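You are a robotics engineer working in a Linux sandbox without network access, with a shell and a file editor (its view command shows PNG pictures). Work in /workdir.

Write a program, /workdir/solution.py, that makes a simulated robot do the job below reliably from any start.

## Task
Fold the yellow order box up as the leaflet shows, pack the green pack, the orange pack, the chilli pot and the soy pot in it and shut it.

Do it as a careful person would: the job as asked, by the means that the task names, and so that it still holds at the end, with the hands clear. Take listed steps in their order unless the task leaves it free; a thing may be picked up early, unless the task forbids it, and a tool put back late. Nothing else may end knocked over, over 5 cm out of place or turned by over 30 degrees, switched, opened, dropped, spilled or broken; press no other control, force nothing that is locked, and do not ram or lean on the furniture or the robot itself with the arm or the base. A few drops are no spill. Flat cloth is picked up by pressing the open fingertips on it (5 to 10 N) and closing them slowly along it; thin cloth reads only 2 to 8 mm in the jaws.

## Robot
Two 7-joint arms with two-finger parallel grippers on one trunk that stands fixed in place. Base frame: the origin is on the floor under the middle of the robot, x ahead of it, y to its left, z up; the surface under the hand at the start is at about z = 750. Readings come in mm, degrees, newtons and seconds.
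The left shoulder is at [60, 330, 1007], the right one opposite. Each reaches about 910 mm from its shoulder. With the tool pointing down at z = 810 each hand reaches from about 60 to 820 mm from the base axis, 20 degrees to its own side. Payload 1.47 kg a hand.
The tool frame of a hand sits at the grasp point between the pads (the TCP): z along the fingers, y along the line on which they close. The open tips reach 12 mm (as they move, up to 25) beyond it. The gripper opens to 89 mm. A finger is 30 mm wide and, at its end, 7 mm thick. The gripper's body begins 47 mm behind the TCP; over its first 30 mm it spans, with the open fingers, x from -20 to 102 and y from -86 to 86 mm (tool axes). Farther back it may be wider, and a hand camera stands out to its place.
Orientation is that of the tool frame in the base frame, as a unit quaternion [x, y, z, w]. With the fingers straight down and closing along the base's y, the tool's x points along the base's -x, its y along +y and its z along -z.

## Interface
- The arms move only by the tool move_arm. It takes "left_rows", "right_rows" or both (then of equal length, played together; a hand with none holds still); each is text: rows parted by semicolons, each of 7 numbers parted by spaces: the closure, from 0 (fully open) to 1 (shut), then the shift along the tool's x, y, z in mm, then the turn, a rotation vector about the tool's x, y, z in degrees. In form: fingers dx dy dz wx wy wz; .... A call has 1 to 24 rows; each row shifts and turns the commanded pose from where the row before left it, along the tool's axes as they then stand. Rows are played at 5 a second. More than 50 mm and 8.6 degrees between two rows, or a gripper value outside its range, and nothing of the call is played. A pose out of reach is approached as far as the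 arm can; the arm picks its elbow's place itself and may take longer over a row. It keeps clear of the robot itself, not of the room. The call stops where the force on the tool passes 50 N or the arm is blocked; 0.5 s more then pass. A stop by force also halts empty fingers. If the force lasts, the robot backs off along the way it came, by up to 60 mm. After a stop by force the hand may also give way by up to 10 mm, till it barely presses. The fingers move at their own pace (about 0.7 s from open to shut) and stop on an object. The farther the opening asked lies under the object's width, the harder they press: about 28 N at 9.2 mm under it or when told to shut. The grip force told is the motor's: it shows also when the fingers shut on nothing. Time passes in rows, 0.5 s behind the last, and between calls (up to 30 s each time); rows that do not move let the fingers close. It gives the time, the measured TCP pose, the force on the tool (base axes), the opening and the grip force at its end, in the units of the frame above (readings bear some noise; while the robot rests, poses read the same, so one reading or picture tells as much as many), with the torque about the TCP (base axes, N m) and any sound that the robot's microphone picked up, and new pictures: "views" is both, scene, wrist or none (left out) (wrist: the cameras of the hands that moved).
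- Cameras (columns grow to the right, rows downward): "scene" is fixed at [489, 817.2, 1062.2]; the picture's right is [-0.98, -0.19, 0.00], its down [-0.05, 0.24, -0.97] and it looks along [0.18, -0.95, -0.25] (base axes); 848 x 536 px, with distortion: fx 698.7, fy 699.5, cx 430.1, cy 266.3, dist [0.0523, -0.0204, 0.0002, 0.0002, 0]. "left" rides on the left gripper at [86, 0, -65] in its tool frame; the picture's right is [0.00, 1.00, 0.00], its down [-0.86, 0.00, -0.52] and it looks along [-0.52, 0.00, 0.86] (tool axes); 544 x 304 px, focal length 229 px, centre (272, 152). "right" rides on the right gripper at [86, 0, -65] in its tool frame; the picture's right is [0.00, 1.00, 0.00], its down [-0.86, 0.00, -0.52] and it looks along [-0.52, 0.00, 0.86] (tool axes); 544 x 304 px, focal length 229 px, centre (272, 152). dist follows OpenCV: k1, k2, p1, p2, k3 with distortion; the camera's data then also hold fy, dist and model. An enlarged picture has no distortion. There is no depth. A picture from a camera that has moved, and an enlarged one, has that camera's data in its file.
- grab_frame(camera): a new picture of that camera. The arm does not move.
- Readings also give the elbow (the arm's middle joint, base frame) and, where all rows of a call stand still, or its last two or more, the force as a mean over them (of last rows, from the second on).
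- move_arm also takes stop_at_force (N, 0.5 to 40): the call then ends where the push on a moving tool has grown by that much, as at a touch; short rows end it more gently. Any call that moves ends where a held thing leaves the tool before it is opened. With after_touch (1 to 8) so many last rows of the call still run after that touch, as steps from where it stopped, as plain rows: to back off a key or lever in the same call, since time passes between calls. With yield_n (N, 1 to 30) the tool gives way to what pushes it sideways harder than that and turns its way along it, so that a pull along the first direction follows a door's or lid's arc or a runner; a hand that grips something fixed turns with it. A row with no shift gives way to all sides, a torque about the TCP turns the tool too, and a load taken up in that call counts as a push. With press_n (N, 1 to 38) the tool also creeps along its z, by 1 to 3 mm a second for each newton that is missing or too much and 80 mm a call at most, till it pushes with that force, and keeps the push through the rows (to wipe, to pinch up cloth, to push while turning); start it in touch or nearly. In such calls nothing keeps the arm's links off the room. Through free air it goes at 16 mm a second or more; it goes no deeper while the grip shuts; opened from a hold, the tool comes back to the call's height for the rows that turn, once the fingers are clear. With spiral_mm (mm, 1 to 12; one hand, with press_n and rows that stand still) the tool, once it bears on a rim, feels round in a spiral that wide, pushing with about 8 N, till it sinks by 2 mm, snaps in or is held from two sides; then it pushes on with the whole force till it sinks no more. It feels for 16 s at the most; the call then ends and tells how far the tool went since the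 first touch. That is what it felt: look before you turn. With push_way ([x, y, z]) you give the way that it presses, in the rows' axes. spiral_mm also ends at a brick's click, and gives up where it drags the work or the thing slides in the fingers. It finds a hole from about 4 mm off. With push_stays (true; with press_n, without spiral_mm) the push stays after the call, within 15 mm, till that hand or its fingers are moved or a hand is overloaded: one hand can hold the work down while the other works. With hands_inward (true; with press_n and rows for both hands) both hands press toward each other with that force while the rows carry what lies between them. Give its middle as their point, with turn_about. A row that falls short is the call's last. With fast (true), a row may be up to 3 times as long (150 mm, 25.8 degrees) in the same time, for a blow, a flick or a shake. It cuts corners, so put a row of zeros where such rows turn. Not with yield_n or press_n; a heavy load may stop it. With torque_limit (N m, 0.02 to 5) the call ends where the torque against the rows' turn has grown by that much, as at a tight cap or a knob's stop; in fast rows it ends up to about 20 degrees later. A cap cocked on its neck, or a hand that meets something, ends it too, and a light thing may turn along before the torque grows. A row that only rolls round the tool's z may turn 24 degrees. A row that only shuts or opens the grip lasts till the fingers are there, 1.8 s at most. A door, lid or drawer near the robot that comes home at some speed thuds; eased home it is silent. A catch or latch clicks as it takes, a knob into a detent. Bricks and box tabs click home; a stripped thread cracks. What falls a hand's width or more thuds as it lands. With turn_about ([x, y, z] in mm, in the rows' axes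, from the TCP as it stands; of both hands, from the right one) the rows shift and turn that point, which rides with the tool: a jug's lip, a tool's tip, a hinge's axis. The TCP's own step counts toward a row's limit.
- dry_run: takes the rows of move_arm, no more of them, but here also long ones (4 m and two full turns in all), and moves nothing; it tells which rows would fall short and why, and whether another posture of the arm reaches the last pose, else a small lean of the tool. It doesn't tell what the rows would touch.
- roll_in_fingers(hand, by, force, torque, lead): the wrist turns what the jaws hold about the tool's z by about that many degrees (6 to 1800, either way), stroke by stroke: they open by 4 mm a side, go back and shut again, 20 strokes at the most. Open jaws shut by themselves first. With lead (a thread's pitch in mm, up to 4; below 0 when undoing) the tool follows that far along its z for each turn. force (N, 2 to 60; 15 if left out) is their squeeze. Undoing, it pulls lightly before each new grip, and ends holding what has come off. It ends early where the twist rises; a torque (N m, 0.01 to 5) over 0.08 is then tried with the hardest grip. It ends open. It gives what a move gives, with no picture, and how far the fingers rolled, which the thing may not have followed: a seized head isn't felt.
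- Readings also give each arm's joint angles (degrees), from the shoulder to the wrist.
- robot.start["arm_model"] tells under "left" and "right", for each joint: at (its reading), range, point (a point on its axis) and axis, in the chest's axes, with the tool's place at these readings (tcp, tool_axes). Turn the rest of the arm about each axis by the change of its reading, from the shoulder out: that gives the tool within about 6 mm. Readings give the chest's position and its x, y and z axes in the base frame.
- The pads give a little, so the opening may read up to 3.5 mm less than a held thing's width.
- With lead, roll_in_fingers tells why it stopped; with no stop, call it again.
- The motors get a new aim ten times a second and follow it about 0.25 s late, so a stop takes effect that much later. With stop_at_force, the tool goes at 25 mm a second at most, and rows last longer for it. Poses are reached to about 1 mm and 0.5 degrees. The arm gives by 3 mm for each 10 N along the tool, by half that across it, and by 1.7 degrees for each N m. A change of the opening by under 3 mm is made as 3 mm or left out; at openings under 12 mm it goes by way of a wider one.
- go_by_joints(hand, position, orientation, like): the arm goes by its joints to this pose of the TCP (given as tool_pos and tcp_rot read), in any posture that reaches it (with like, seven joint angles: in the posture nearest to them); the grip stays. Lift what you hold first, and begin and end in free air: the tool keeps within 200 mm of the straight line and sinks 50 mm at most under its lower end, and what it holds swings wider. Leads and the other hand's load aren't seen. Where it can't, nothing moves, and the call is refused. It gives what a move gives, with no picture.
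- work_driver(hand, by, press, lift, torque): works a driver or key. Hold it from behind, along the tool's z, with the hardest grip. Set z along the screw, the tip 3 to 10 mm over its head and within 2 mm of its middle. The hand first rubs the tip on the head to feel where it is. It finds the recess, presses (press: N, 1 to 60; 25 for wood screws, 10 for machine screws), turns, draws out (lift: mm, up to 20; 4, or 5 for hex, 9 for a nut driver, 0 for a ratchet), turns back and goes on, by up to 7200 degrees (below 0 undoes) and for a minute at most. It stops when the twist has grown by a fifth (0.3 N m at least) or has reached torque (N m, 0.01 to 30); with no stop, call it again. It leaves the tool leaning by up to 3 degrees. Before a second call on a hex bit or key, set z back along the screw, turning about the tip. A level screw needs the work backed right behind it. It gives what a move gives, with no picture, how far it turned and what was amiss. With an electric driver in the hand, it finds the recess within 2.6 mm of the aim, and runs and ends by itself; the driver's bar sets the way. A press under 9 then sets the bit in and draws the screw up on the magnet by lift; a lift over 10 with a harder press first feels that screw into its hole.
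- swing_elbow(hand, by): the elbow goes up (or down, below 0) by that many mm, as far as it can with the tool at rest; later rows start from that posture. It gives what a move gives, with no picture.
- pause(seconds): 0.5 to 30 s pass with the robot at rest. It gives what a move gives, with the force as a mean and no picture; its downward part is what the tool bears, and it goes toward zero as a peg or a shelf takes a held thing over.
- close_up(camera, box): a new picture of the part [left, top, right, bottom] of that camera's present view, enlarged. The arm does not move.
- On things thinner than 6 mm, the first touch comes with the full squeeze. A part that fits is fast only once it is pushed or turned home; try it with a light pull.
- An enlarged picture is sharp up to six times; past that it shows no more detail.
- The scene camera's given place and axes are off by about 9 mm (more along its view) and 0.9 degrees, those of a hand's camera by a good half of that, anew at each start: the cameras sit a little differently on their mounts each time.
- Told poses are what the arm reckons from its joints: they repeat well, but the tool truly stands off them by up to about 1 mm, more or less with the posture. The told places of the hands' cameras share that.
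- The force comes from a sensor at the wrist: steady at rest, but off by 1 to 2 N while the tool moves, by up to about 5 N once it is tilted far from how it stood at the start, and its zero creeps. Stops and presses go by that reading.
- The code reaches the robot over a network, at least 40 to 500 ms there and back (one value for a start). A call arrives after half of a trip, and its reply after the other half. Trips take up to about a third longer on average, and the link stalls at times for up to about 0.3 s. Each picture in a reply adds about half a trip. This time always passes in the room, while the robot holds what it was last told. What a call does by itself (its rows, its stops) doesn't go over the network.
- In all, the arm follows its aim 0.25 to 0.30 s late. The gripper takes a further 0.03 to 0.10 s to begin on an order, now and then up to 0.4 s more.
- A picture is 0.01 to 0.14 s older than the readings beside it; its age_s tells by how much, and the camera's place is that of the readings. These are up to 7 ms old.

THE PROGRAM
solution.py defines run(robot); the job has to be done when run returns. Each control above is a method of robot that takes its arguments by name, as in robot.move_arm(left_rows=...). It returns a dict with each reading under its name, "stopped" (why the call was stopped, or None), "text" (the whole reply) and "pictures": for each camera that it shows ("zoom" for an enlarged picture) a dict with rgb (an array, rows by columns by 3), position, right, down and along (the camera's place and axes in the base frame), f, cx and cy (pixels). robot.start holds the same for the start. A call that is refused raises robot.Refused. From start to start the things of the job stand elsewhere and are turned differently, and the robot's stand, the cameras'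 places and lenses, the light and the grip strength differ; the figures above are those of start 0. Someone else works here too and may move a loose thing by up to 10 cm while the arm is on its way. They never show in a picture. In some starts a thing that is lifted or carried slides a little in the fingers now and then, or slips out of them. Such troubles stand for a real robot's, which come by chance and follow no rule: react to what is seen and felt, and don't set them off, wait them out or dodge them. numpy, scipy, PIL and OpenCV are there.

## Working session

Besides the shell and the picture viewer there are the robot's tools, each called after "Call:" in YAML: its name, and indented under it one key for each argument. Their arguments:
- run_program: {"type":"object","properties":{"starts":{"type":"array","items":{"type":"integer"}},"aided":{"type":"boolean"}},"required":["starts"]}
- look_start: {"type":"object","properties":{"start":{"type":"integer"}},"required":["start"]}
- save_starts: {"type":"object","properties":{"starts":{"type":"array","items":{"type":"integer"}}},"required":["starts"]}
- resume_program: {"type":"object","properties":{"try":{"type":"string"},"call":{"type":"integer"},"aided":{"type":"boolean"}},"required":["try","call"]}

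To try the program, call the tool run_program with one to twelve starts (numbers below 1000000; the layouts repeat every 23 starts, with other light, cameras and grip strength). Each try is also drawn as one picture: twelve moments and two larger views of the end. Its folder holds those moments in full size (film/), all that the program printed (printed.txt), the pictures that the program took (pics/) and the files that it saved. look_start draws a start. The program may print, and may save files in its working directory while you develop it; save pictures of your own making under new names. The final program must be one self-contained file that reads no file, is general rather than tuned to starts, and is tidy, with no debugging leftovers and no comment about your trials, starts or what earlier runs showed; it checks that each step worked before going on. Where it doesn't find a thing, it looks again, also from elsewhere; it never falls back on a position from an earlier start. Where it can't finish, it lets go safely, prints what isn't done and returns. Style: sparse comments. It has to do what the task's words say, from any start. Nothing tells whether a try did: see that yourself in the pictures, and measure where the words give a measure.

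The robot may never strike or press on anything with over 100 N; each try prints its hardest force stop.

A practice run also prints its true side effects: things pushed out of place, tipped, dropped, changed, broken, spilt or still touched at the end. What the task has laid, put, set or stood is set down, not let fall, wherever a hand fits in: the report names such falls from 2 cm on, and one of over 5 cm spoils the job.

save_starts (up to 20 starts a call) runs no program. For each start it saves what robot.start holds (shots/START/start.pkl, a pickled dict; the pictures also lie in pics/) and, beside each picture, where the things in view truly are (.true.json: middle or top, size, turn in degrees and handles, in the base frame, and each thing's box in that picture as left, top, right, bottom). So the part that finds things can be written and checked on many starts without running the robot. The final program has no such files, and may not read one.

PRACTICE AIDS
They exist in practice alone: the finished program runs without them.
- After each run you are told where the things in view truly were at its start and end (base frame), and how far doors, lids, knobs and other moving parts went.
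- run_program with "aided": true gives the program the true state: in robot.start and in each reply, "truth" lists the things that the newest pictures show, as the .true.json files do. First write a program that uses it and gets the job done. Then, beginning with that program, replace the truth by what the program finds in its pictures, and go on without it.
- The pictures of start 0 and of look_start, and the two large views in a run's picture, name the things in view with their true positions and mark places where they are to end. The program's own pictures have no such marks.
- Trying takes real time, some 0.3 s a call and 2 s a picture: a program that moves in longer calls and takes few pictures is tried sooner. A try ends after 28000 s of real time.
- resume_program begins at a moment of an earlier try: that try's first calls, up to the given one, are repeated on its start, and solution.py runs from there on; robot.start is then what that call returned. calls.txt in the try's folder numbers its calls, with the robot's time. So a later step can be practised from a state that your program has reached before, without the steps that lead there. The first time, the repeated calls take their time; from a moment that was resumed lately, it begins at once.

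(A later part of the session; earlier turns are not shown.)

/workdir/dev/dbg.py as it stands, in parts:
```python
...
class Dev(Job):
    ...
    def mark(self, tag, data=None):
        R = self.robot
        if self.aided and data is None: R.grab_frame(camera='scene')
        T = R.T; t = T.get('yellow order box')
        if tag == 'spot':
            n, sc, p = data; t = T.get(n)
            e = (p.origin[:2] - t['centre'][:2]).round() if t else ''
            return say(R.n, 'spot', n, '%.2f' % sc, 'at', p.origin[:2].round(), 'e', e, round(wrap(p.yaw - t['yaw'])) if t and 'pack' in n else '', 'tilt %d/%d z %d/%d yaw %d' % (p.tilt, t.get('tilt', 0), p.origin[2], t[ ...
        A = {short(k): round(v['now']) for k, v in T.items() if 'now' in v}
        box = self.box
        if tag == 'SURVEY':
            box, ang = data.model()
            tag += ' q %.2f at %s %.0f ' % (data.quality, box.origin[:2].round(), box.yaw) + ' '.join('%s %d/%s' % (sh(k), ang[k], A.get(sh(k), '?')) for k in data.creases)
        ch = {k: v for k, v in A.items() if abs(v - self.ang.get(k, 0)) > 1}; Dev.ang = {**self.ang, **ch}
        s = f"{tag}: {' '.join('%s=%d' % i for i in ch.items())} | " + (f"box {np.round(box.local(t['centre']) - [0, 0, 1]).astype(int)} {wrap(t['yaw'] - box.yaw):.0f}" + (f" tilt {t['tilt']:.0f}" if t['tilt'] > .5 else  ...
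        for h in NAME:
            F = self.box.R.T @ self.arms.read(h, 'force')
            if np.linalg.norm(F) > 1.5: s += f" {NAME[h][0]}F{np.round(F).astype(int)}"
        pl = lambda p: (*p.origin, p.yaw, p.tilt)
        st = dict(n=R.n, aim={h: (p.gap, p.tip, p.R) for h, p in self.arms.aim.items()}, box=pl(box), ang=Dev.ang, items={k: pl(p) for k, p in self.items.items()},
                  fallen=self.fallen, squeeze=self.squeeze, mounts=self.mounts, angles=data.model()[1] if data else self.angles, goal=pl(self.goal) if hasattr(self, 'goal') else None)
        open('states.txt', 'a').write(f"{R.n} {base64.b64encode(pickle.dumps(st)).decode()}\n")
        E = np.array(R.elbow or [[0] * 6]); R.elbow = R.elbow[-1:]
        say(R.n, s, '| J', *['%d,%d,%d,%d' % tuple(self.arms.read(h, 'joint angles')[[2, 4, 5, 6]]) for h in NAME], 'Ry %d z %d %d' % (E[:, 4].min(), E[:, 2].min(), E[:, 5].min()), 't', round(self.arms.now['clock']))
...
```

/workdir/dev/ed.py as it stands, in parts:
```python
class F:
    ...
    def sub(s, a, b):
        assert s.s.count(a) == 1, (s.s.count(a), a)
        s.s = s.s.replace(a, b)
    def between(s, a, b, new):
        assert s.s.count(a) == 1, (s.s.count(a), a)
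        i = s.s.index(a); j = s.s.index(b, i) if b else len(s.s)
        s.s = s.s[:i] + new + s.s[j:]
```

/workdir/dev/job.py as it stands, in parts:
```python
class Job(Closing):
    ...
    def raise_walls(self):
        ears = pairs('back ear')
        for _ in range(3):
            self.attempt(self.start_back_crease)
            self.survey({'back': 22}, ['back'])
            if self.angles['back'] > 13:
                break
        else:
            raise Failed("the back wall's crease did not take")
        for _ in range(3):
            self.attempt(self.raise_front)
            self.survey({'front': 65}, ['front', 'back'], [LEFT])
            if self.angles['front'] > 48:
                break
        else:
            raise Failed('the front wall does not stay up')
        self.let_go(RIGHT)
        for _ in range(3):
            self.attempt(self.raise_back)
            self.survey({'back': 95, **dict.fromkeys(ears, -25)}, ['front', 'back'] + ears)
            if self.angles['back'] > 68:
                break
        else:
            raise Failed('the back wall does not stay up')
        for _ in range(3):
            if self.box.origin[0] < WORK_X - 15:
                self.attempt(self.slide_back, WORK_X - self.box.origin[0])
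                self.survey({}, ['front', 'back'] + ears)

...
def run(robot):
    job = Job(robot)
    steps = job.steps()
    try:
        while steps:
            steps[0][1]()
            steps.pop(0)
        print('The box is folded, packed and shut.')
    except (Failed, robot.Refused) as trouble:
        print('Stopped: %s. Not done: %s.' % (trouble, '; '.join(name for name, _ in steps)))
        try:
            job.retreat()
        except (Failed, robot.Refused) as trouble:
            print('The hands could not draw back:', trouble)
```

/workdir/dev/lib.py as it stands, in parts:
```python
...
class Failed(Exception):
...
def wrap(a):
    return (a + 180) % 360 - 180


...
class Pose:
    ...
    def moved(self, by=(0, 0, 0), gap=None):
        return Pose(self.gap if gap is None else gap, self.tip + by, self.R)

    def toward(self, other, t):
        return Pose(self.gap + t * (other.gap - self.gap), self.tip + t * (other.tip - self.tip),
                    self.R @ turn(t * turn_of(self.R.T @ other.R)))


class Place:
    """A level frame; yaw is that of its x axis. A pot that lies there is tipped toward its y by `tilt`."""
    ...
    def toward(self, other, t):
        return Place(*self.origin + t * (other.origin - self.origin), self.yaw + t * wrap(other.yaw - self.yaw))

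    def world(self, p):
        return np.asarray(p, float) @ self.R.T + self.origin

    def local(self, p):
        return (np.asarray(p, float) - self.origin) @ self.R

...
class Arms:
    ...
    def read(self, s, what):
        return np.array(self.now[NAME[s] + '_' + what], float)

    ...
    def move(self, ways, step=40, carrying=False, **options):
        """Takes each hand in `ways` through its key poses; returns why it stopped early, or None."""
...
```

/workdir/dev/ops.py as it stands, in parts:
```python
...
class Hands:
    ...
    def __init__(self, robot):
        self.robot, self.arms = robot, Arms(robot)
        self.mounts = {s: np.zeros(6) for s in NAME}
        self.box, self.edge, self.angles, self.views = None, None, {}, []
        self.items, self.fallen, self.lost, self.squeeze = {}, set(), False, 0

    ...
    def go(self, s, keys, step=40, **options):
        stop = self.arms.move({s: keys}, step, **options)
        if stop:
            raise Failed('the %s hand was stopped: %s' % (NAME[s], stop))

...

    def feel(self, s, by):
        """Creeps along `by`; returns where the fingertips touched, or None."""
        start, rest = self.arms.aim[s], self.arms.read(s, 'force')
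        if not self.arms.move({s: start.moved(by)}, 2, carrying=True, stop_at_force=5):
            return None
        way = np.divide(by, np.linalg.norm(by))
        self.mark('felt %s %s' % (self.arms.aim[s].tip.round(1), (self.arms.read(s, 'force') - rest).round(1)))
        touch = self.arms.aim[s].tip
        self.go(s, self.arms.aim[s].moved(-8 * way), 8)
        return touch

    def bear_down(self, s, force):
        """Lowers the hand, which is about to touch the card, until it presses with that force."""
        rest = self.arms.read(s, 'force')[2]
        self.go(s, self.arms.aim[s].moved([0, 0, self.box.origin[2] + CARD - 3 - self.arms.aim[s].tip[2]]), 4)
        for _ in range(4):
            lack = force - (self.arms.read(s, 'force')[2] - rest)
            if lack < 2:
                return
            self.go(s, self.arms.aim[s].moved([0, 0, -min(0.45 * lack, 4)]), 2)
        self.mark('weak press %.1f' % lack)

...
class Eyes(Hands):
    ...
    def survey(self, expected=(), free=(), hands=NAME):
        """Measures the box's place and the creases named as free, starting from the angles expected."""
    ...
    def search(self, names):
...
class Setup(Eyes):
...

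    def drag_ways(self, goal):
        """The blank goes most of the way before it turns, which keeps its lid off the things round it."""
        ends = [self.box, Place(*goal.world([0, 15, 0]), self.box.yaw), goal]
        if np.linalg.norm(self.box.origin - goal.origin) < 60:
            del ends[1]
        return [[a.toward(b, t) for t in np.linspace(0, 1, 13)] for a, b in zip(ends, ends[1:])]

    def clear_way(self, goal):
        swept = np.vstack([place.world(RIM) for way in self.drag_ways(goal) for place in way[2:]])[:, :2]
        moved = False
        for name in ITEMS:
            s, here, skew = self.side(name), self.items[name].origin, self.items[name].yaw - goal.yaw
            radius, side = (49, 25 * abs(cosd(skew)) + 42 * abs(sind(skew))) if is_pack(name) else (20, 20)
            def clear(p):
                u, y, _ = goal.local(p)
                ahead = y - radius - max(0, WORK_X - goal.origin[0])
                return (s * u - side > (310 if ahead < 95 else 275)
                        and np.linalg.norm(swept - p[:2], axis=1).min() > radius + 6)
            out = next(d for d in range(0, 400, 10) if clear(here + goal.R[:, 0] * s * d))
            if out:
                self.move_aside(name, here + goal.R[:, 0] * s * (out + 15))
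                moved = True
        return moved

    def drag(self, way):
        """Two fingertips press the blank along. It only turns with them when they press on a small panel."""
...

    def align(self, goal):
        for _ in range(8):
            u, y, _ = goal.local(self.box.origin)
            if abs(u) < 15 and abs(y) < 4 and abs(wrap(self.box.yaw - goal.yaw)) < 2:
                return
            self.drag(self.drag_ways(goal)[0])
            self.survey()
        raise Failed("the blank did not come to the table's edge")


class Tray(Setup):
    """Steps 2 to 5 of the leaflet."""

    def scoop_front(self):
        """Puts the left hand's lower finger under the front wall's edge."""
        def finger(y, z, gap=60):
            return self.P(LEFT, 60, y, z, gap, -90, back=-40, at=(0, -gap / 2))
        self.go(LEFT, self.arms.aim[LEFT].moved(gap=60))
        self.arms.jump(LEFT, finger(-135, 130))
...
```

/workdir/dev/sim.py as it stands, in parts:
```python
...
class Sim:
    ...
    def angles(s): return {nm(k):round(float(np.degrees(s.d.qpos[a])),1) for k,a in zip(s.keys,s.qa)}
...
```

```bash
cd /workdir && python3 - <<'E'
import glob,re,numpy as np
for d in sorted(glob.glob('runs/05[125]_*')):
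    L=open(d+'/log.txt').read().split('## raising')[0].split('\n')
    e=[re.search(r'edge \[ *([\d.]+).*\] (-[\d.]+)',l) for l in L]; e=[m for m in e if m]
    if not e: continue
    gx=float(e[0][1])+85; gy=float(e[0][2])
    S=[re.search(r'SURVEY q \S+ at \[ *(-?\d+)\. +(-?\d+)\.\] (-?\d+)',l) for l in L]; S=[m for m in S if m]
    print(d[5:], ' '.join('(%+.0f,%s,%+.0f)'%(float(m[1])-gx,m[2],float(m[3])-gy) for m in S))
E
```

```text
051_start46 (+136,-117,+16) (+37,-38,+13) (-7,-20,-81) (-4,-18,-87) (+1,-15,-89)
051_start47 (+86,-111,-67) (+32,-45,-70) (+2,-21,-88)
051_start48 (+49,7,-72) (+4,36,-91)
051_start49 (+100,8,-29) (+28,-7,-29) (-0,-10,-4) (-2,-10,-2) (-0,-11,-1)
051_start50 (+106,-71,-137) (+34,-36,-136) (-5,-20,-95) (-4,-20,-93) (-4,-21,-92) (-2,-22,-92)
051_start51 (+110,-77,-63) (+40,-39,-65) (+4,-18,-88) (+1,-19,-89)
051_start52 (+91,-106,+52) (+33,-44,+50) (-5,-20,+5) (-1,-18,+2)
051_start53 (+74,35,-91) (+21,54,-92) (+2,59,-90)
051_start58 (+34,-90,-19) (+22,-34,-21) (+2,-21,-2)
051_start60 (+29,55,-106) (+1,35,-91)
051_start61 (+33,-15,-4) (+5,14,-1) (+4,16,-1)
051_start66 (+28,-70,-111) (+22,-34,-112) (+2,-15,-96) (+0,-14,-91)
052_start46 (+136,-117,+18) (+34,-37,+15) (-8,-19,-80) (-4,-16,-86) (-2,-15,-87)
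052_start47 (+86,-111,-67) (+26,-35,-70) (+2,-19,-89)
052_start48 (+49,7,-72) (+2,35,-89)
052_start53 (+74,35,-91) (+24,53,-92) (+6,57,-90) (+4,60,-90)
052_start54 (+57,68,-88) (+9,61,-90) (+2,60,-90)
052_start55 (+45,-196,-118) (+27,-55,-121) (-1,-21,-94) (-3,-20,-93) (-2,-22,-92) (+0,-22,-91)
052_start56 (+66,-36,+38) (+22,-21,+37) (-1,-16,+4) (-1,-15,+2)
052_start57 (+84,-54,-8) (+25,-30,-9) (+2,-21,-1)
055_start69 (+137,-116,+18) (+39,-40,+15) (-12,-20,-78) (-8,-16,-84) (-5,-14,-87) (-5,-14,-87) (-4,-14,-87) (-4,-14,-87) (-2,-14,-88)
055_start70 (+86,-111,-67) (+28,-40,-70) (+0,-21,-89)
055_start71 (+49,7,-70) (+6,34,-88) (+2,34,-88)
055_start77 (+59,70,-88) (+8,62,-90) (+4,62,-90)
055_start79 (+65,-35,+38) (+21,-20,+37) (-5,-17,+6) (-6,-16,+3) (-3,-15,+1)
055_start82 (+87,33,-9) (+24,-10,-7) (+5,-21,+0) (+2,-20,+0)
055_start85 (+62,-24,-124) (+22,-22,-124) (-3,-20,-93) (-0,-21,-91)
055_start86 (+69,-88,+36) (+24,-32,+33) (-1,-20,+3) (+2,-19,+2)
055_start87 (+95,-152,-88) (+28,-48,-90) (+6,-26,-91) (+3,-22,-90)
055_start88 (+90,-182,-89) (+31,-50,-93) (+0,-20,-90)
055_start90 (+58,116,-2) (+17,72,-1) (+3,63,+0)
055_start91 (+84,-1,-111) (+25,20,-111) (-3,29,-92)
```

```bash
cd /workdir && ./L 055_start82 130 200 | cut -c1-140 | head -30; grep -h "SURVEY.* back [0-9]*/[0-9]*:" runs/05[125]_*/log.txt | cut -c1-110 | awk '{print $4,$9,$10,$11, $(NF-1), $NF}' | head -50 | tr '\n' ';'
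```

```text
## finding the blank and the things to pack
## laying the blank at the table's edge
## raising the front and back walls
131 lifted: front=5 back=62 | box [-1 33 52] 0 tilt 62 lF[ 1 -2  1] rF[ 1 -4 14] | J -1,-64,26,3 8,-7,43,33 -322 z 1275 1215 t 317
153 SURVEY q 0.52 at [483. -19.] -91 back 0/20: front=1 back=20 | box [ 1  4 20] 1 tilt 19 | J 0,0,67,101 1,0,68,94 -332 z 1282 1215 t 359
164 lifted: back=63 | box [ 0 33 53] 1 tilt 63 lF[ 1 -2  2] rF[ 2 -6 16] | J -1,-65,25,3 9,-7,43,33 -332 z 1275 1214 t 384
178 SURVEY q 0.90 at [483. -19.] -91 back 21/21: back=21 | box [0 1 1] 1 | J 1,0,68,93 2,0,67,88 -320 z 1293 1214 t 414
188 front pushed: front=136 | box [-1  4  1] -0 lF[ 3 -2  4] rF[ 1 -2 13] | J 0,-94,23,36 9,-7,36,35 -320 z 1276 1247 t 436
194 SURVEY q 0.93 at [487. -19.] -91 front 68/69 back 21/21: front=69 | box [-1  0  1] -0 rF[ 1 -2 14] | J 1,0,68,93 9,-7,36,35 -261 z 1282 
## turning the ears in
## rolling the side walls in
## packing
## folding the lid's flaps
## shutting the lid
0.95 back 23/24: back=24 Ry -3;0.96 front 71/72 back J 1,0;0.88 back 23/23: front=1 4,1,67,88 Ry;0.95 front 69/70 back J 1,0,;0.90 back 22/23: front=1 Ry -;0.96 front 68/69 back J 0,0;0.88 back 22/22: front=1 Ry -3;0.96 front 69/70 back J 1,0;0.89 back 22/23: front=1 5,1,68,88 R;0.96 front 70/70 back J 1,0,;0.88 back 22/22: back=22 3,0,68,90 Ry;0.93 front 69/69 back J 1,0,;0.96 back 21/22: front=1 3,1,67,89 Ry;0.96 front 68/69 back J 1,0;0.81 back 22/23: back=23 Ry -;0.91 front 66/69 back J 0,0;0.88 back 22/23: front=1 0,0,69,87 R;0.95 front 70/71 back J 0,0;0.87 back 22/23: front=1 -1,0,69,86 0,0,70,93;0.94 front 69/69 back J 0,0;0.89 back 22/22: back=22 7,0,68,94 R;0.95 front 69/70 back J 1,0;0.89 back 22/22: back=22 Ry -;0.96 front 67/68 back J 1,0;0.95 back 23/24: back=24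 0,0,67,90 R;0.97 front 71/71 back J 1,0;0.93 back 23/23: front=1 Ry -;0.96 front 71/71 back J 1,0,;0.88 back 22/22: front=1 -1,0,69,85 7,-1,70,94;0.94 front 69/70 back J 0,0;0.80 back 22/23: back=23 Ry -3;0.94 front 67/70 back J 0,0,;0.70 back 22/23: back=23 6,0,67,99 Ry;0.95 front 67/71 back J 0,0;0.81 back 23/24: back=24 Ry -3;0.95 front 71/70 back J 2,0,;0.93 back 23/24: front=1 3,0,67,89 Ry;0.95 front 70/71 back J 1,0;0.87 back 22/23: back=23 7,1,68,89 R;0.95 front 70/70 back J 1,0;0.94 back 21/22: front=1 5,1,67,89 Ry;0.96 front 68/69 back J 1,0,;0.86 back 22/22: front=1 7,-1,71,94 R;0.95 front 71/71 back J 0,0;0.83 back 23/24: back=24 7,0,68,99 Ry;0.97 front 71/70 back J 0,0,;0.92 back 23/24: back=24 Ry -;0.97 front 70/70 back J 1,0;0.52 back 0/20: front=1 0,0,67,101 1,0,;0.90 back 21/21: back=21 z 129;
```

```bash
cd /workdir && rm -rf bak9 && mkdir bak9 && cp dev/{lib,see,ops,job,dbg}.py bak9/ && cd dev && python3 - <<'E'
from ed import F
with F('ops.py') as f:
    f.between("    def drag_ways(self, goal):", "    def clear_way(self, goal):", '''    def drag_ways(self, goal):
        """The blank goes most of the way before it turns, which keeps its lid off the things round it."""
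        ends = [self.box, Place(*goal.world([0, 15, 0]), self.box.yaw), goal]
        if np.linalg.norm(self.box.origin - goal.origin) < 60:
            del ends[1]
        return [[a.toward(b, t) for t in np.linspace(0, 1, 13)] for a, b in zip(ends, ends[1:])]

''')
    f.between("    def align(self, goal):", "class Tray(Setup):", '''    def align(self, goal):
        for _ in range(10):
            (u, y, _), spin = goal.local(self.box.origin), wrap(goal.yaw - self.box.yaw)
            if abs(u) < 15 and -6 < y < 4 and abs(spin) < 2.3:
                return
            # The fingers give a little before the blank follows them.
            beyond = Place(*goal.world(-np.clip([u, y, 0], -3, 3)), goal.yaw + 1.5 * np.sign(spin) * (abs(spin) > 1.5))
            self.drag(self.drag_ways(beyond)[0])
            self.survey()
        raise Failed("the blank did not come to the table's edge")


''')
    f.between("    def feel(self, s, by):", "    def bear_down(self, s, force):", '''    def feel(self, s, by):
        """Creeps along `by`; returns where the fingertips touched, or None."""
        if not self.arms.move({s: self.arms.aim[s].moved(by)}, 2, carrying=True, stop_at_force=5):
            return None
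        touch = self.arms.aim[s]
        self.mark('felt %s' % touch.tip.round(1))
        self.go(s, touch.moved(np.multiply(by, -8 / np.linalg.norm(by))), 8)
        return touch.tip

''')
    f.sub("self.box, self.edge, self.angles, self.views = None, None, {}, []", "self.box, self.edge, self.goal, self.angles, self.views = None, None, None, {}, []")
with F('job.py') as f:
    f.sub("""            if self.angles['back'] > 13:
                break
        else:""", """            if self.angles['back'] > 13:
                break
            self.align(self.goal)
        else:""")
    f.sub("""    except (Failed, robot.Refused) as trouble:
        print('Stopped""", """    except Exception as trouble:
        print('Stopped""")
with F('dbg.py') as f:
    f.sub("if hasattr(self, 'goal') else None", "if self.goal else None")
E
cat ed.py; diff ../bak9/ops.py ops.py; diff ../bak9/job.py job.py
cd /workdir; cat > mkfinal <<'E'
#!/bin/bash
cd /workdir; cat dev/lib.py dev/see.py dev/ops.py dev/job.py | grep -v 'self\.mark(' > solution.py; python3 -c "import ast;ast.parse(open('solution.py').read())"; wc -l solution.py
E
chmod +x mkfinal; ./mkfinal; grep -n "mark" solution.py; awk 'length>135' solution.py | wc -l
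```

```text
class F:
    def __init__(s, name): s.p='/workdir/dev/'+name; s.s=open(s.p).read()
    def __enter__(s): return s
    def __exit__(s, e, *a):
        if not e: open(s.p,'w').write(s.s)
    def sub(s, a, b):
        assert s.s.count(a) == 1, (s.s.count(a), a)
        s.s = s.s.replace(a, b)
    def between(s, a, b, new):
        assert s.s.count(a) == 1, (s.s.count(a), a)
        i = s.s.index(a); j = s.s.index(b, i) if b else len(s.s)
        s.s = s.s[:i] + new + s.s[j:]
17c17
<         self.box, self.edge, self.angles, self.views = None, None, {}, []
---
>         self.box, self.edge, self.goal, self.angles, self.views = None, None, None, {}, []
69,70c69
<         start, rest = self.arms.aim[s], self.arms.read(s, 'force')
<         if not self.arms.move({s: start.moved(by)}, 2, carrying=True, stop_at_force=5):
---
>         if not self.arms.move({s: self.arms.aim[s].moved(by)}, 2, carrying=True, stop_at_force=5):
72,76c71,74
<         way = np.divide(by, np.linalg.norm(by))
<         self.mark('felt %s %s' % (self.arms.aim[s].tip.round(1), (self.arms.read(s, 'force') - rest).round(1)))
<         touch = self.arms.aim[s].tip
<         self.go(s, self.arms.aim[s].moved(-8 * way), 8)
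<         return touch
---
>         touch = self.arms.aim[s]
>         self.mark('felt %s' % touch.tip.round(1))
>         self.go(s, touch.moved(np.multiply(by, -8 / np.linalg.norm(by))), 8)
>         return touch.tip
273,275c271,273
<         for _ in range(8):
<             u, y, _ = goal.local(self.box.origin)
<             if abs(u) < 15 and abs(y) < 4 and abs(wrap(self.box.yaw - goal.yaw)) < 2:
---
>         for _ in range(10):
>             (u, y, _), spin = goal.local(self.box.origin), wrap(goal.yaw - self.box.yaw)
>             if abs(u) < 15 and -6 < y < 4 and abs(spin) < 2.3:
277c275,277
<             self.drag(self.drag_ways(goal)[0])
---
>             # The fingers give a little before the blank follows them.
>             beyond = Place(*goal.world(-np.clip([u, y, 0], -3, 3)), goal.yaw + 1.5 * np.sign(spin) * (abs(spin) > 1.5))
>             self.drag(self.drag_ways(beyond)[0])
36a37
>             self.align(self.goal)
148c149
<     except (Failed, robot.Refused) as trouble:
---
>     except Exception as trouble:
1514 solution.py
3
```

```bash
cd /workdir && cat > dev/lint.py <<'E'
import ast,re
src=open('/workdir/solution.py').read(); t=ast.parse(src)
for f in ast.walk(t):
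    if isinstance(f,ast.FunctionDef):
        st={n.id for n in ast.walk(f) if isinstance(n,ast.Name) and isinstance(n.ctx,ast.Store)}|{a.arg for a in f.args.args}
        ld={n.id for n in ast.walk(f) if isinstance(n,ast.Name) and isinstance(n.ctx,ast.Load)}
        u=st-ld-{'_','self'}
        if u: print('unused in',f.name,u)
    if isinstance(f,(ast.FunctionDef,ast.ClassDef)) and len(re.findall(r'\b'+f.name+r'\b',src))<2: print('never used',f.name)
for n in t.body:
    if isinstance(n,ast.Assign):
        for x in ast.walk(n.targets[0]):
            if isinstance(x,ast.Name) and len(re.findall(r'\b'+x.id+r'\b',src))<2: print('const unused',x.id)
print([l.strip() for l in src.split('\n') if 'open(' in l or 'truth' in l])
E
python3 dev/lint.py
```

```text
never used run
[]
```

Call:
run_program:
  starts: [115,118,119,120,121,122,124,126,127,129,130,135]

```text
start 115: the program ran to its end; ended at 1190 s after 467 calls; force stops 0; side effects: none; picture: runs/056_start115/film.png
truly, at the start (base frame, mm): yellow order box middle [614.0, -117.0, 751.0], turned 16.0 degrees; green pack middle [527.0, 298.0, 764.0], turned -103.0 degrees; yellow order box inside top [613.0, -113.0, 752.0], turned 16.0 degrees; orange pack middle [521.0, -351.0, 764.0], turned -71.0 degrees; chilli pot middle [666.0, 297.0, 764.0], turned -119.0 degrees; soy pot middle [667.0, -305.0, 764.0], turned -76.0 degrees; yellow order box tuck flap middle [542.0, 129.0, 751.0], turned to -0.0 degrees (shut 90.0, open 0.0); yellow order box left lid wing middle [458.0, 20.0, 751.0], turned to 0.0 degrees (shut 90.0, open 0.0); yellow order box left inner wall middle [434.0, -170.0, 751.0], turned to 0.0 degrees (shut 90.0, open 0.0); yellow order box left wall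 top middle [463.0, -161.0, 751.0], turned to 0.0 degrees (shut 90.0, open 0.0); yellow order box lid middle [566.0, 49.0, 751.0], turned to 0.0 degrees (shut 90.0, open 0.0); yellow order box left outer wall middle [493.0, -153.0, 751.0], turned to -0.0 degrees (shut 90.0, open 0.0); yellow order box left front ear middle [522.0, -233.0, 751.0], turned to -0.0 degrees (shut 90.0, open 0.0); yellow order box left back ear middle [474.0, -69.0, 751.0], turned to 0.0 degrees (shut 90.0, open 0.0); yellow order box back wall middle [590.0, -33.0, 751.0], turned to -0.0 degrees (shut 90.0, open 0.0); yellow order box right lid wing middle [672.0, 83.0, 751.0], turned to 0.0 degrees (shut 90.0, open 0.0)
truly, at the end (base frame, mm): yellow order box right wall top middle [486.0, -108.0, 808.0], turned to 85.2 degrees (shut 90.0, open 0.0); yellow order box left wall top middle [484.0, 84.0, 808.0], turned to 95.1 degrees (shut 90.0, open 0.0); yellow order box right outer wall middle [486.0, -111.0, 780.0], turned to 89.5 degrees (shut 90.0, open 0.0); yellow order box right lid wing middle [485.0, -100.0, 785.0], turned to 95.0 degrees (shut 90.0, open 0.0); yellow order box left outer wall middle [484.0, 86.0, 780.0], turned to 89.6 degrees (shut 90.0, open 0.0); yellow order box left lid wing middle [483.0, 73.0, 785.0], turned to 103.2 degrees (shut 90.0, open 0.0); yellow order box right inner wall middle [486.0, -106.0, 780.0], turned to 94.0 degrees (shut 90.0, open 0.0); yellow order box left inner wall middle [484.0, 81.0, 780.0], turned to 84.2 degrees (shut 90.0, open 0.0); yellow order box lid middle [485.0, -12.0, 806.0], turned to 91.2 degrees (shut 90.0, open 0.0); yellow order box back wall middle [543.0, -12.0, 780.0], turned to 90.9 degrees (shut 90.0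, open 0.0); yellow order box front wall middle [426.0, -13.0, 779.0], turned to 89.3 degrees (shut 90.0, open 0.0)
truly, parts that move: yellow order box tuck flap turns from 90 (shut) to 0 (open) degrees: -0 at the start, -0.9 to 138 on the way, 88.4 at the end; yellow order box left lid wing turns from 90 (shut) to 0 (open) degrees: 0 at the start, 0 to 172 on the way, 103.2 at the end; yellow order box left inner wall turns from 90 (shut) to 0 (open) degrees: 0 at the start, 0 to 102.6 on the way, 84.2 at the end; yellow order box left wall top turns from 90 (shut) to 0 (open) degrees: 0 at the start, 0 to 103.4 on the way, 95.1 at the end; yellow order box lid turns from 90 (shut) to 0 (open) degrees: 0 at the start, -0.3 to 91.2 on the way, 91.2 at the end; yellow order box left outer wall turns from 90 (shut) to 0 (open) degrees: -0 at the start, -0 to 90.4 on the way, 89.6 at the end; yellow order box left front ear turns from 90 (shut) to 0 (open) degrees: -0 at the start, -0.1 to 162.1 on the way, 89.5 at the end; yellow order box left back ear turns from 90 (shut) to 0 (open) degrees: 0 at the start, -48.1 to 149.3 on the way, 89.5 at the end
The orange pack slipped out of the fingers.
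The box is folded, packed and shut.

start 118: the program ran to its end; ended at 1155 s after 438 calls; force stops 0; side effects: none; picture: runs/056_start118/film.png
truly, at the start (base frame, mm): yellow order box middle [479.0, 8.0, 751.0], turned -119.0 degrees; green pack middle [441.0, 305.0, 764.0], turned -61.0 degrees; yellow order box inside top [483.0, 6.0, 752.0], turned -119.0 degrees; orange pack middle [426.0, -330.0, 764.0], turned -90.0 degrees; chilli pot middle [536.0, 291.0, 764.0], turned -81.0 degrees; soy pot middle [560.0, -304.0, 764.0], turned -79.0 degrees; yellow order box right inner wall middle [387.0, -156.0, 751.0], turned to 0.0 degrees (shut 90.0, open 0.0); yellow order box right wall top middle [402.0, -130.0, 751.0], turned to 0.0 degrees (shut 90.0, open 0.0); yellow order box right outer wall middle [417.0, -103.0, 751.0], turned to -0.0 degrees (shut 90.0, open 0.0); yellow order box left front ear middle [464.0, 156.0, 751.0], turned to -0.0 degrees (shut 90.0, open 0.0); yellow order box front wall middle [404.0, 50.0, 751.0], turned to 0.0 degrees (shut 90.0, open 0.0); yellow order box right front ear middle [345.0, -56.0, 751.0], turned to -0.0 degrees (shut 90.0, open 0.0); yellow order box right back ear middle [494.0, -140.0, 751.0], turned to 0.0 degrees (shut 90.0, open 0.0); yellow order box left outer wall middle [541.0, 118.0, 751.0], turned to -0.0 degrees (shut 90.0, open 0.0); yellow order box left wall top middle [556.0, 145.0, 751.0], turned to 0.0 degrees (shut 90.0, open 0.0); yellow order box left inner wall middle [571.0, 172.0, 751.0], turned to 0.0 degrees (shut 90.0, open 0.0)
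truly, at the end (base frame, mm): yellow order box right wall top middle [490.0, -108.0, 808.0], turned to 87.7 degrees (shut 90.0, open 0.0); yellow order box left wall top middle [489.0, 84.0, 808.0], turned to 95.9 degrees (shut 90.0, open 0.0); yellow order box right outer wall middle [490.0, -111.0, 780.0], turned to 89.5 degrees (shut 90.0, open 0.0); yellow order box right lid wing middle [488.0, -100.0, 785.0], turned to 95.2 degrees (shut 90.0, open 0.0); yellow order box left outer wall middle [489.0, 86.0, 780.0], turned to 89.6 degrees (shut 90.0, open 0.0); yellow order box right inner wall middle [490.0, -105.0, 780.0], turned to 91.5 degrees (shut 90.0, open 0.0); yellow order box left lid wing middle [487.0, 73.0, 785.0], turned to 103.2 degrees (shut 90.0, open 0.0); yellow order box left inner wall middle [489.0, 81.0, 780.0], turned to 83.3 degrees (shut 90.0, open 0.0); yellow order box lid middle [489.0, -12.0, 806.0], turned to 91.0 degrees (shut 90.0, open 0.0); yellow order box back wall middle [547.0, -12.0, 780.0], turned to 91.1 degrees (shut 90.0, open 0.0); yellow order box front wall middle [430.0, -12.0, 779.0], turned to 89.3 degrees (shut 90.0, open 0.0); box leaflet middle [858.0, -11.0, 883.0], turned -84.0 degrees
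truly, parts that move: yellow order box right inner wall turns from 90 (shut) to 0 (open) degrees: 0 at the start, -0.3 to 98.2 on the way, 91.5 at the end; yellow order box right wall top turns from 90 (shut) to 0 (open) degrees: 0 at the start, -0.3 to 89 on the way, 87.7 at the end; yellow order box right outer wall turns from 90 (shut) to 0 (open) degrees: -0 at the start, -0.1 to 90.4 on the way, 89.5 at the end; yellow order box left front ear turns from 90 (shut) to 0 (open) degrees: -0 at the start, -0.1 to 159.3 on the way, 89.5 at the end; yellow order box front wall turns from 90 (shut) to 0 (open) degrees: 0 at the start, 0 to 135.8 on the way, 89.3 at the end; yellow order box right front ear turns from 90 (shut) to 0 (open) degrees: -0 at the start, -0 to 158.4 on the way, 89.5 at the end; yellow order box right back ear turns from 90 (shut) to 0 (open) degrees: 0 at the start, -69.3 to 149.7 on the way, 89.5 at the end; yellow order box left outer wall turns from 90 (shut) to 0 (open) degrees: -0 at the start, -0 to 90.4 on the way, 89.6 at the end
The box is folded, packed and shut.

start 119: the program ran to its end; ended at 1122 s after 408 calls; force stops 0; side effects: none; picture: runs/056_start119/film.png
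truly, at the start (base frame, mm): yellow order box middle [535.0, -71.0, 751.0], turned -137.0 degrees; green pack middle [503.0, 264.0, 764.0], turned -73.0 degrees; yellow order box inside top [538.0, -74.0, 752.0], turned -137.0 degrees; orange pack middle [490.0, -355.0, 764.0], turned -95.0 degrees; chilli pot middle [602.0, 249.0, 764.0], turned -114.0 degrees; soy pot middle [634.0, -379.0, 764.0], turned -113.0 degrees; yellow order box right lid wing middle [574.0, -274.0, 751.0], turned to 0.0 degrees (shut 90.0, open 0.0); yellow order box right back ear middle [505.0, -216.0, 751.0], turned to 0.0 degrees (shut 90.0, open 0.0); yellow order box right inner wall middle [398.0, -200.0, 751.0], turned to 0.0 degrees (shut 90.0, open 0.0); yellow order box right wall top middle [420.0, -179.0, 751.0], turned to 0.0 degrees (shut 90.0, open 0.0); yellow order box right outer wall middle [443.0, -158.0, 751.0], turned to -0.0 degrees (shut 90.0, open 0.0); yellow order box lid middle [654.0, -197.0, 751.0], turned to 0.0 degrees (shut 90.0, open 0.0); yellow order box back wall middle [595.0, -134.0, 751.0], turned to -0.0 degrees (shut 90.0, open 0.0); yellow order box front wall middle [475.0, -8.0, 751.0], turned to 0.0 degrees (shut 90.0, open 0.0); yellow order box tuck flap middle [710.0, -257.0, 751.0], turned to -0.0 degrees (shut 90.0, open 0.0); yellow order box right front ear middle [388.0, -92.0, 751.0], turned to -0.0 degrees (shut 90.0, open 0.0)
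truly, at the end (base frame, mm): yellow order box left wall top middle [487.0, 79.0, 808.0], turned to 95.3 degrees (shut 90.0, open 0.0); yellow order box right wall top middle [477.0, -113.0, 808.0], turned to 87.5 degrees (shut 90.0, open 0.0); yellow order box left outer wall middle [487.0, 81.0, 780.0], turned to 89.6 degrees (shut 90.0, open 0.0); yellow order box right outer wall middle [476.0, -116.0, 780.0], turned to 89.5 degrees (shut 90.0, open 0.0); yellow order box right lid wing middle [476.0, -105.0, 785.0], turned to 96.0 degrees (shut 90.0, open 0.0); yellow order box left lid wing middle [486.0, 68.0, 785.0], turned to 103.3 degrees (shut 90.0, open 0.0); yellow order box right inner wall middle [477.0, -110.0, 780.0], turned to 91.7 degrees (shut 90.0, open 0.0); yellow order box left inner wall middle [487.0, 76.0, 780.0], turned to 83.9 degrees (shut 90.0, open 0.0); yellow order box lid middle [482.0, -17.0, 806.0], turned to 91.3 degrees (shut 90.0, open 0.0); yellow order box back wall middle [540.0, -20.0, 780.0], turned to 90.8 degrees (shut 90.0, open 0.0); yellow order box front wall middle [423.0, -14.0, 779.0], turned to 89.3 degrees (shut 90.0, open 0.0); yellow order box tuck flap middle [425.0, -14.0, 778.0], turned to 88.2 degrees (shut 90.0, open 0.0)
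truly, parts that move: yellow order box right lid wing turns from 90 (shut) to 0 (open) degrees: 0 at the start, 0 to 172 on the way, 96 at the end; yellow order box right back ear turns from 90 (shut) to 0 (open) degrees: 0 at the start, -60.8 to 149.4 on the way, 89.5 at the end; yellow order box right inner wall turns from 90 (shut) to 0 (open) degrees: 0 at the start, -0.1 to 98.8 on the way, 91.7 at the end; yellow order box right wall top turns from 90 (shut) to 0 (open) degrees: 0 at the start, -0.3 to 88.8 on the way, 87.5 at the end; yellow order box right outer wall turns from 90 (shut) to 0 (open) degrees: -0 at the start, -0.1 to 90.4 on the way, 89.5 at the end; yellow order box lid turns from 90 (shut) to 0 (open) degrees: 0 at the start, -2.9 to 91.3 on the way, 91.3 at the end; yellow order box back wall turns from 90 (shut) to 0 (open) degrees: -0 at the start, -0 to 162.9 on the way, 90.8 at the end; yellow order box front wall turns from 90 (shut) to 0 (open) degrees: 0 at the start, 0 to 135.5 on the way, 89.3 at the end
The box is folded, packed and shut.

start 120: the program ran to its end; ended at 1063 s after 399 calls; force stops 0; side effects: none; picture: runs/056_start120/film.png
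truly, at the start (base frame, mm): yellow order box middle [489.0, -76.0, 751.0], turned -63.0 degrees; green pack middle [425.0, 264.0, 764.0], turned -89.0 degrees; yellow order box inside top [493.0, -75.0, 752.0], turned -63.0 degrees; orange pack middle [443.0, -301.0, 764.0], turned -115.0 degrees; chilli pot middle [545.0, 316.0, 764.0], turned -77.0 degrees; soy pot middle [591.0, -357.0, 764.0], turned -58.0 degrees; yellow order box right front ear middle [468.0, -224.0, 751.0], turned to -0.0 degrees (shut 90.0, open 0.0); yellow order box right outer wall middle [547.0, -190.0, 751.0], turned to -0.0 degrees (shut 90.0, open 0.0); yellow order box right wall top middle [561.0, -217.0, 751.0], turned to 0.0 degrees (shut 90.0, open 0.0); yellow order box front wall middle [412.0, -116.0, 751.0], turned to 0.0 degrees (shut 90.0, open 0.0); yellow order box right inner wall middle [574.0, -244.0, 751.0], turned to 0.0 degrees (shut 90.0, open 0.0); yellow order box right back ear middle [620.0, -146.0, 751.0], turned to 0.0 degrees (shut 90.0, open 0.0); yellow order box left inner wall middle [404.0, 91.0, 751.0], turned to 0.0 degrees (shut 90.0, open 0.0); yellow order box left wall top middle [418.0, 64.0, 751.0], turned to 0.0 degrees (shut 90.0, open 0.0); yellow order box left back ear middle [510.0, 71.0, 751.0], turned to 0.0 degrees (shut 90.0, open 0.0); yellow order box left outer wall middle [432.0, 37.0, 751.0], turned to -0.0 degrees (shut 90.0, open 0.0)
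truly, at the end (base frame, mm): yellow order box left wall top middle [487.0, 86.0, 808.0], turned to 91.4 degrees (shut 90.0, open 0.0); yellow order box right wall top middle [489.0, -107.0, 808.0], turned to 88.0 degrees (shut 90.0, open 0.0); yellow order box left outer wall middle [487.0, 88.0, 780.0], turned to 89.5 degrees (shut 90.0, open 0.0); yellow order box left lid wing middle [486.0, 75.0, 785.0], turned to 103.3 degrees (shut 90.0, open 0.0); yellow order box right outer wall middle [489.0, -109.0, 780.0], turned to 89.5 degrees (shut 90.0, open 0.0); yellow order box left inner wall middle [487.0, 83.0, 780.0], turned to 87.8 degrees (shut 90.0, open 0.0); yellow order box right lid wing middle [488.0, -99.0, 785.0], turned to 95.0 degrees (shut 90.0, open 0.0); yellow order box right inner wall middle [489.0, -104.0, 780.0], turned to 91.2 degrees (shut 90.0, open 0.0); yellow order box left front ear middle [454.0, 85.0, 778.0], turned to 89.5 degrees (shut 90.0, open 0.0); yellow order box lid middle [488.0, -11.0, 806.0], turned to 91.2 degrees (shut 90.0, open 0.0); yellow order box back wall middle [546.0, -10.0, 780.0], turned to 90.9 degrees (shut 90.0, open 0.0); yellow order box front wall middle [429.0, -11.0, 779.0], turned to 89.3 degrees (shut 90.0, open 0.0); yellow order box tuck flap middle [431.0, -11.0, 778.0], turned to 88.4 degrees (shut 90.0, open 0.0)
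truly, parts that move: yellow order box right front ear turns from 90 (shut) to 0 (open) degrees: -0 at the start, -0.1 to 157.8 on the way, 89.5 at the end; yellow order box right outer wall turns from 90 (shut) to 0 (open) degrees: -0 at the start, -0.1 to 90.4 on the way, 89.5 at the end; yellow order box right wall top turns from 90 (shut) to 0 (open) degrees: 0 at the start, -0.3 to 89.5 on the way, 88 at the end; yellow order box front wall turns from 90 (shut) to 0 (open) degrees: 0 at the start, 0 to 136.9 on the way, 89.3 at the end; yellow order box right inner wall turns from 90 (shut) to 0 (open) degrees: 0 at the start, -0.1 to 106.8 on the way, 91.2 at the end; yellow order box right back ear turns from 90 (shut) to 0 (open) degrees: 0 at the start, -57.8 to 152.3 on the way, 89.5 at the end; yellow order box left inner wall turns from 90 (shut) to 0 (open) degrees: 0 at the start, 0 to 102.2 on the way, 87.8 at the end; yellow order box left wall top turns from 90 (shut) to 0 (open) degrees: 0 at the start, 0 to 103.6 on the way, 91.4 at the end
The box is folded, packed and shut.

start 121: the program ran to its end; ended at 1096 s after 427 calls; force stops 0; side effects: none; picture: runs/056_start121/film.png
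truly, at the start (base frame, mm): yellow order box middle [521.0, -105.0, 751.0], turned -37.0 degrees; green pack middle [476.0, 271.0, 764.0], turned -88.0 degrees; yellow order box inside top [523.0, -102.0, 752.0], turned -37.0 degrees; orange pack middle [504.0, -332.0, 764.0], turned -81.0 degrees; chilli pot middle [626.0, 304.0, 764.0], turned -85.0 degrees; soy pot middle [627.0, -317.0, 764.0], turned -81.0 degrees; yellow order box right front ear middle [565.0, -247.0, 751.0], turned to -0.0 degrees (shut 90.0, open 0.0); yellow order box left back ear middle [476.0, 37.0, 751.0], turned to 0.0 degrees (shut 90.0, open 0.0); yellow order box left lid wing middle [539.0, 101.0, 751.0], turned to 0.0 degrees (shut 90.0, open 0.0); yellow order box front wall middle [468.0, -174.0, 751.0], turned to 0.0 degrees (shut 90.0, open 0.0); yellow order box left inner wall middle [371.0, 9.0, 751.0], turned to -0.0 degrees (shut 90.0, open 0.0); yellow order box left wall top middle [395.0, -9.0, 751.0], turned to -0.0 degrees (shut 90.0, open 0.0); yellow order box left outer wall middle [420.0, -28.0, 751.0], turned to -0.0 degrees (shut 90.0, open 0.0); yellow order box right outer wall middle [621.0, -183.0, 751.0], turned to -0.0 degrees (shut 90.0, open 0.0); yellow order box right wall top middle [646.0, -201.0, 751.0], turned to 0.0 degrees (shut 90.0, open 0.0); yellow order box right inner wall middle [670.0, -220.0, 751.0], turned to 0.0 degrees (shut 90.0, open 0.0)
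truly, at the end (base frame, mm): yellow order box right wall top middle [484.0, -113.0, 808.0], turned to 87.0 degrees (shut 90.0, open 0.0); yellow order box left wall top middle [484.0, 79.0, 808.0], turned to 89.0 degrees (shut 90.0, open 0.0); yellow order box right outer wall middle [484.0, -115.0, 780.0], turned to 89.5 degrees (shut 90.0, open 0.0); yellow order box right lid wing middle [482.0, -105.0, 785.0], turned to 94.7 degrees (shut 90.0, open 0.0); yellow order box right inner wall middle [484.0, -110.0, 780.0], turned to 92.2 degrees (shut 90.0, open 0.0); yellow order box left outer wall middle [484.0, 82.0, 780.0], turned to 89.6 degrees (shut 90.0, open 0.0); yellow order box left lid wing middle [483.0, 68.0, 785.0], turned to 103.2 degrees (shut 90.0, open 0.0); yellow order box left inner wall middle [484.0, 77.0, 780.0], turned to 90.9 degrees (shut 90.0, open 0.0); yellow order box left front ear middle [451.0, 79.0, 778.0], turned to 89.5 degrees (shut 90.0, open 0.0); yellow order box lid middle [484.0, -17.0, 806.0], turned to 91.0 degrees (shut 90.0, open 0.0); yellow order box back wall middle [542.0, -17.0, 780.0], turned to 91.0 degrees (shut 90.0, open 0.0); yellow order box front wall middle [425.0, -17.0, 779.0], turned to 89.3 degrees (shut 90.0, open 0.0); yellow order box tuck flap middle [427.0, -17.0, 778.0], turned to 88.5 degrees (shut 90.0, open 0.0)
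truly, parts that move: yellow order box right front ear turns from 90 (shut) to 0 (open) degrees: -0 at the start, -0.1 to 158.6 on the way, 89.5 at the end; yellow order box left back ear turns from 90 (shut) to 0 (open) degrees: 0 at the start, -59.7 to 147.9 on the way, 89.5 at the end; yellow order box left lid wing turns from 90 (shut) to 0 (open) degrees: 0 at the start, 0 to 172 on the way, 103.2 at the end; yellow order box front wall turns from 90 (shut) to 0 (open) degrees: 0 at the start, 0 to 135.5 on the way, 89.3 at the end; yellow order box left inner wall turns from 90 (shut) to 0 (open) degrees: -0 at the start, -0 to 91.3 on the way, 90.9 at the end; yellow order box left wall top turns from 90 (shut) to 0 (open) degrees: -0 at the start, -0 to 103.6 on the way, 89 at the end; yellow order box left outer wall turns from 90 (shut) to 0 (open) degrees: -0 at the start, -0 to 90.4 on the way, 89.6 at the end; yellow order box right outer wall turns from 90 (shut) to 0 (open) degrees: -0 at the start, -0 to 90.4 on the way, 89.5 at the end
The box is folded, packed and shut.

start 122: the program ran to its end; ended at 1109 s after 434 calls; force stops 0; side effects: none; picture: runs/056_start122/film.png
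truly, at the start (base frame, mm): yellow order box middle [404.0, 35.0, 751.0], turned -91.0 degrees; green pack middle [376.0, 365.0, 764.0], turned -74.0 degrees; yellow order box inside top [408.0, 35.0, 752.0], turned -91.0 degrees; orange pack middle [400.0, -248.0, 764.0], turned -84.0 degrees; chilli pot middle [490.0, 389.0, 764.0], turned -97.0 degrees; soy pot middle [499.0, -221.0, 764.0], turned -116.0 degrees; yellow order box right inner wall middle [401.0, -153.0, 751.0], turned to 0.0 degrees (shut 90.0, open 0.0); yellow order box right wall top middle [401.0, -123.0, 751.0], turned to 0.0 degrees (shut 90.0, open 0.0); yellow order box right outer wall middle [402.0, -92.0, 751.0], turned to -0.0 degrees (shut 90.0, open 0.0); yellow order box right back ear middle [487.0, -88.0, 751.0], turned to 0.0 degrees (shut 90.0, open 0.0); yellow order box right front ear middle [316.0, -85.0, 751.0], turned to -0.0 degrees (shut 90.0, open 0.0); yellow order box right lid wing middle [577.0, -79.0, 751.0], turned to 0.0 degrees (shut 90.0, open 0.0); yellow order box left inner wall middle [407.0, 223.0, 751.0], turned to 0.0 degrees (shut 90.0, open 0.0); yellow order box back wall middle [491.0, 33.0, 751.0], turned to -0.0 degrees (shut 90.0, open 0.0); yellow order box left wall top middle [406.0, 193.0, 751.0], turned to 0.0 degrees (shut 90.0, open 0.0); yellow order box left outer wall middle [406.0, 162.0, 751.0], turned to -0.0 degrees (shut 90.0, open 0.0)
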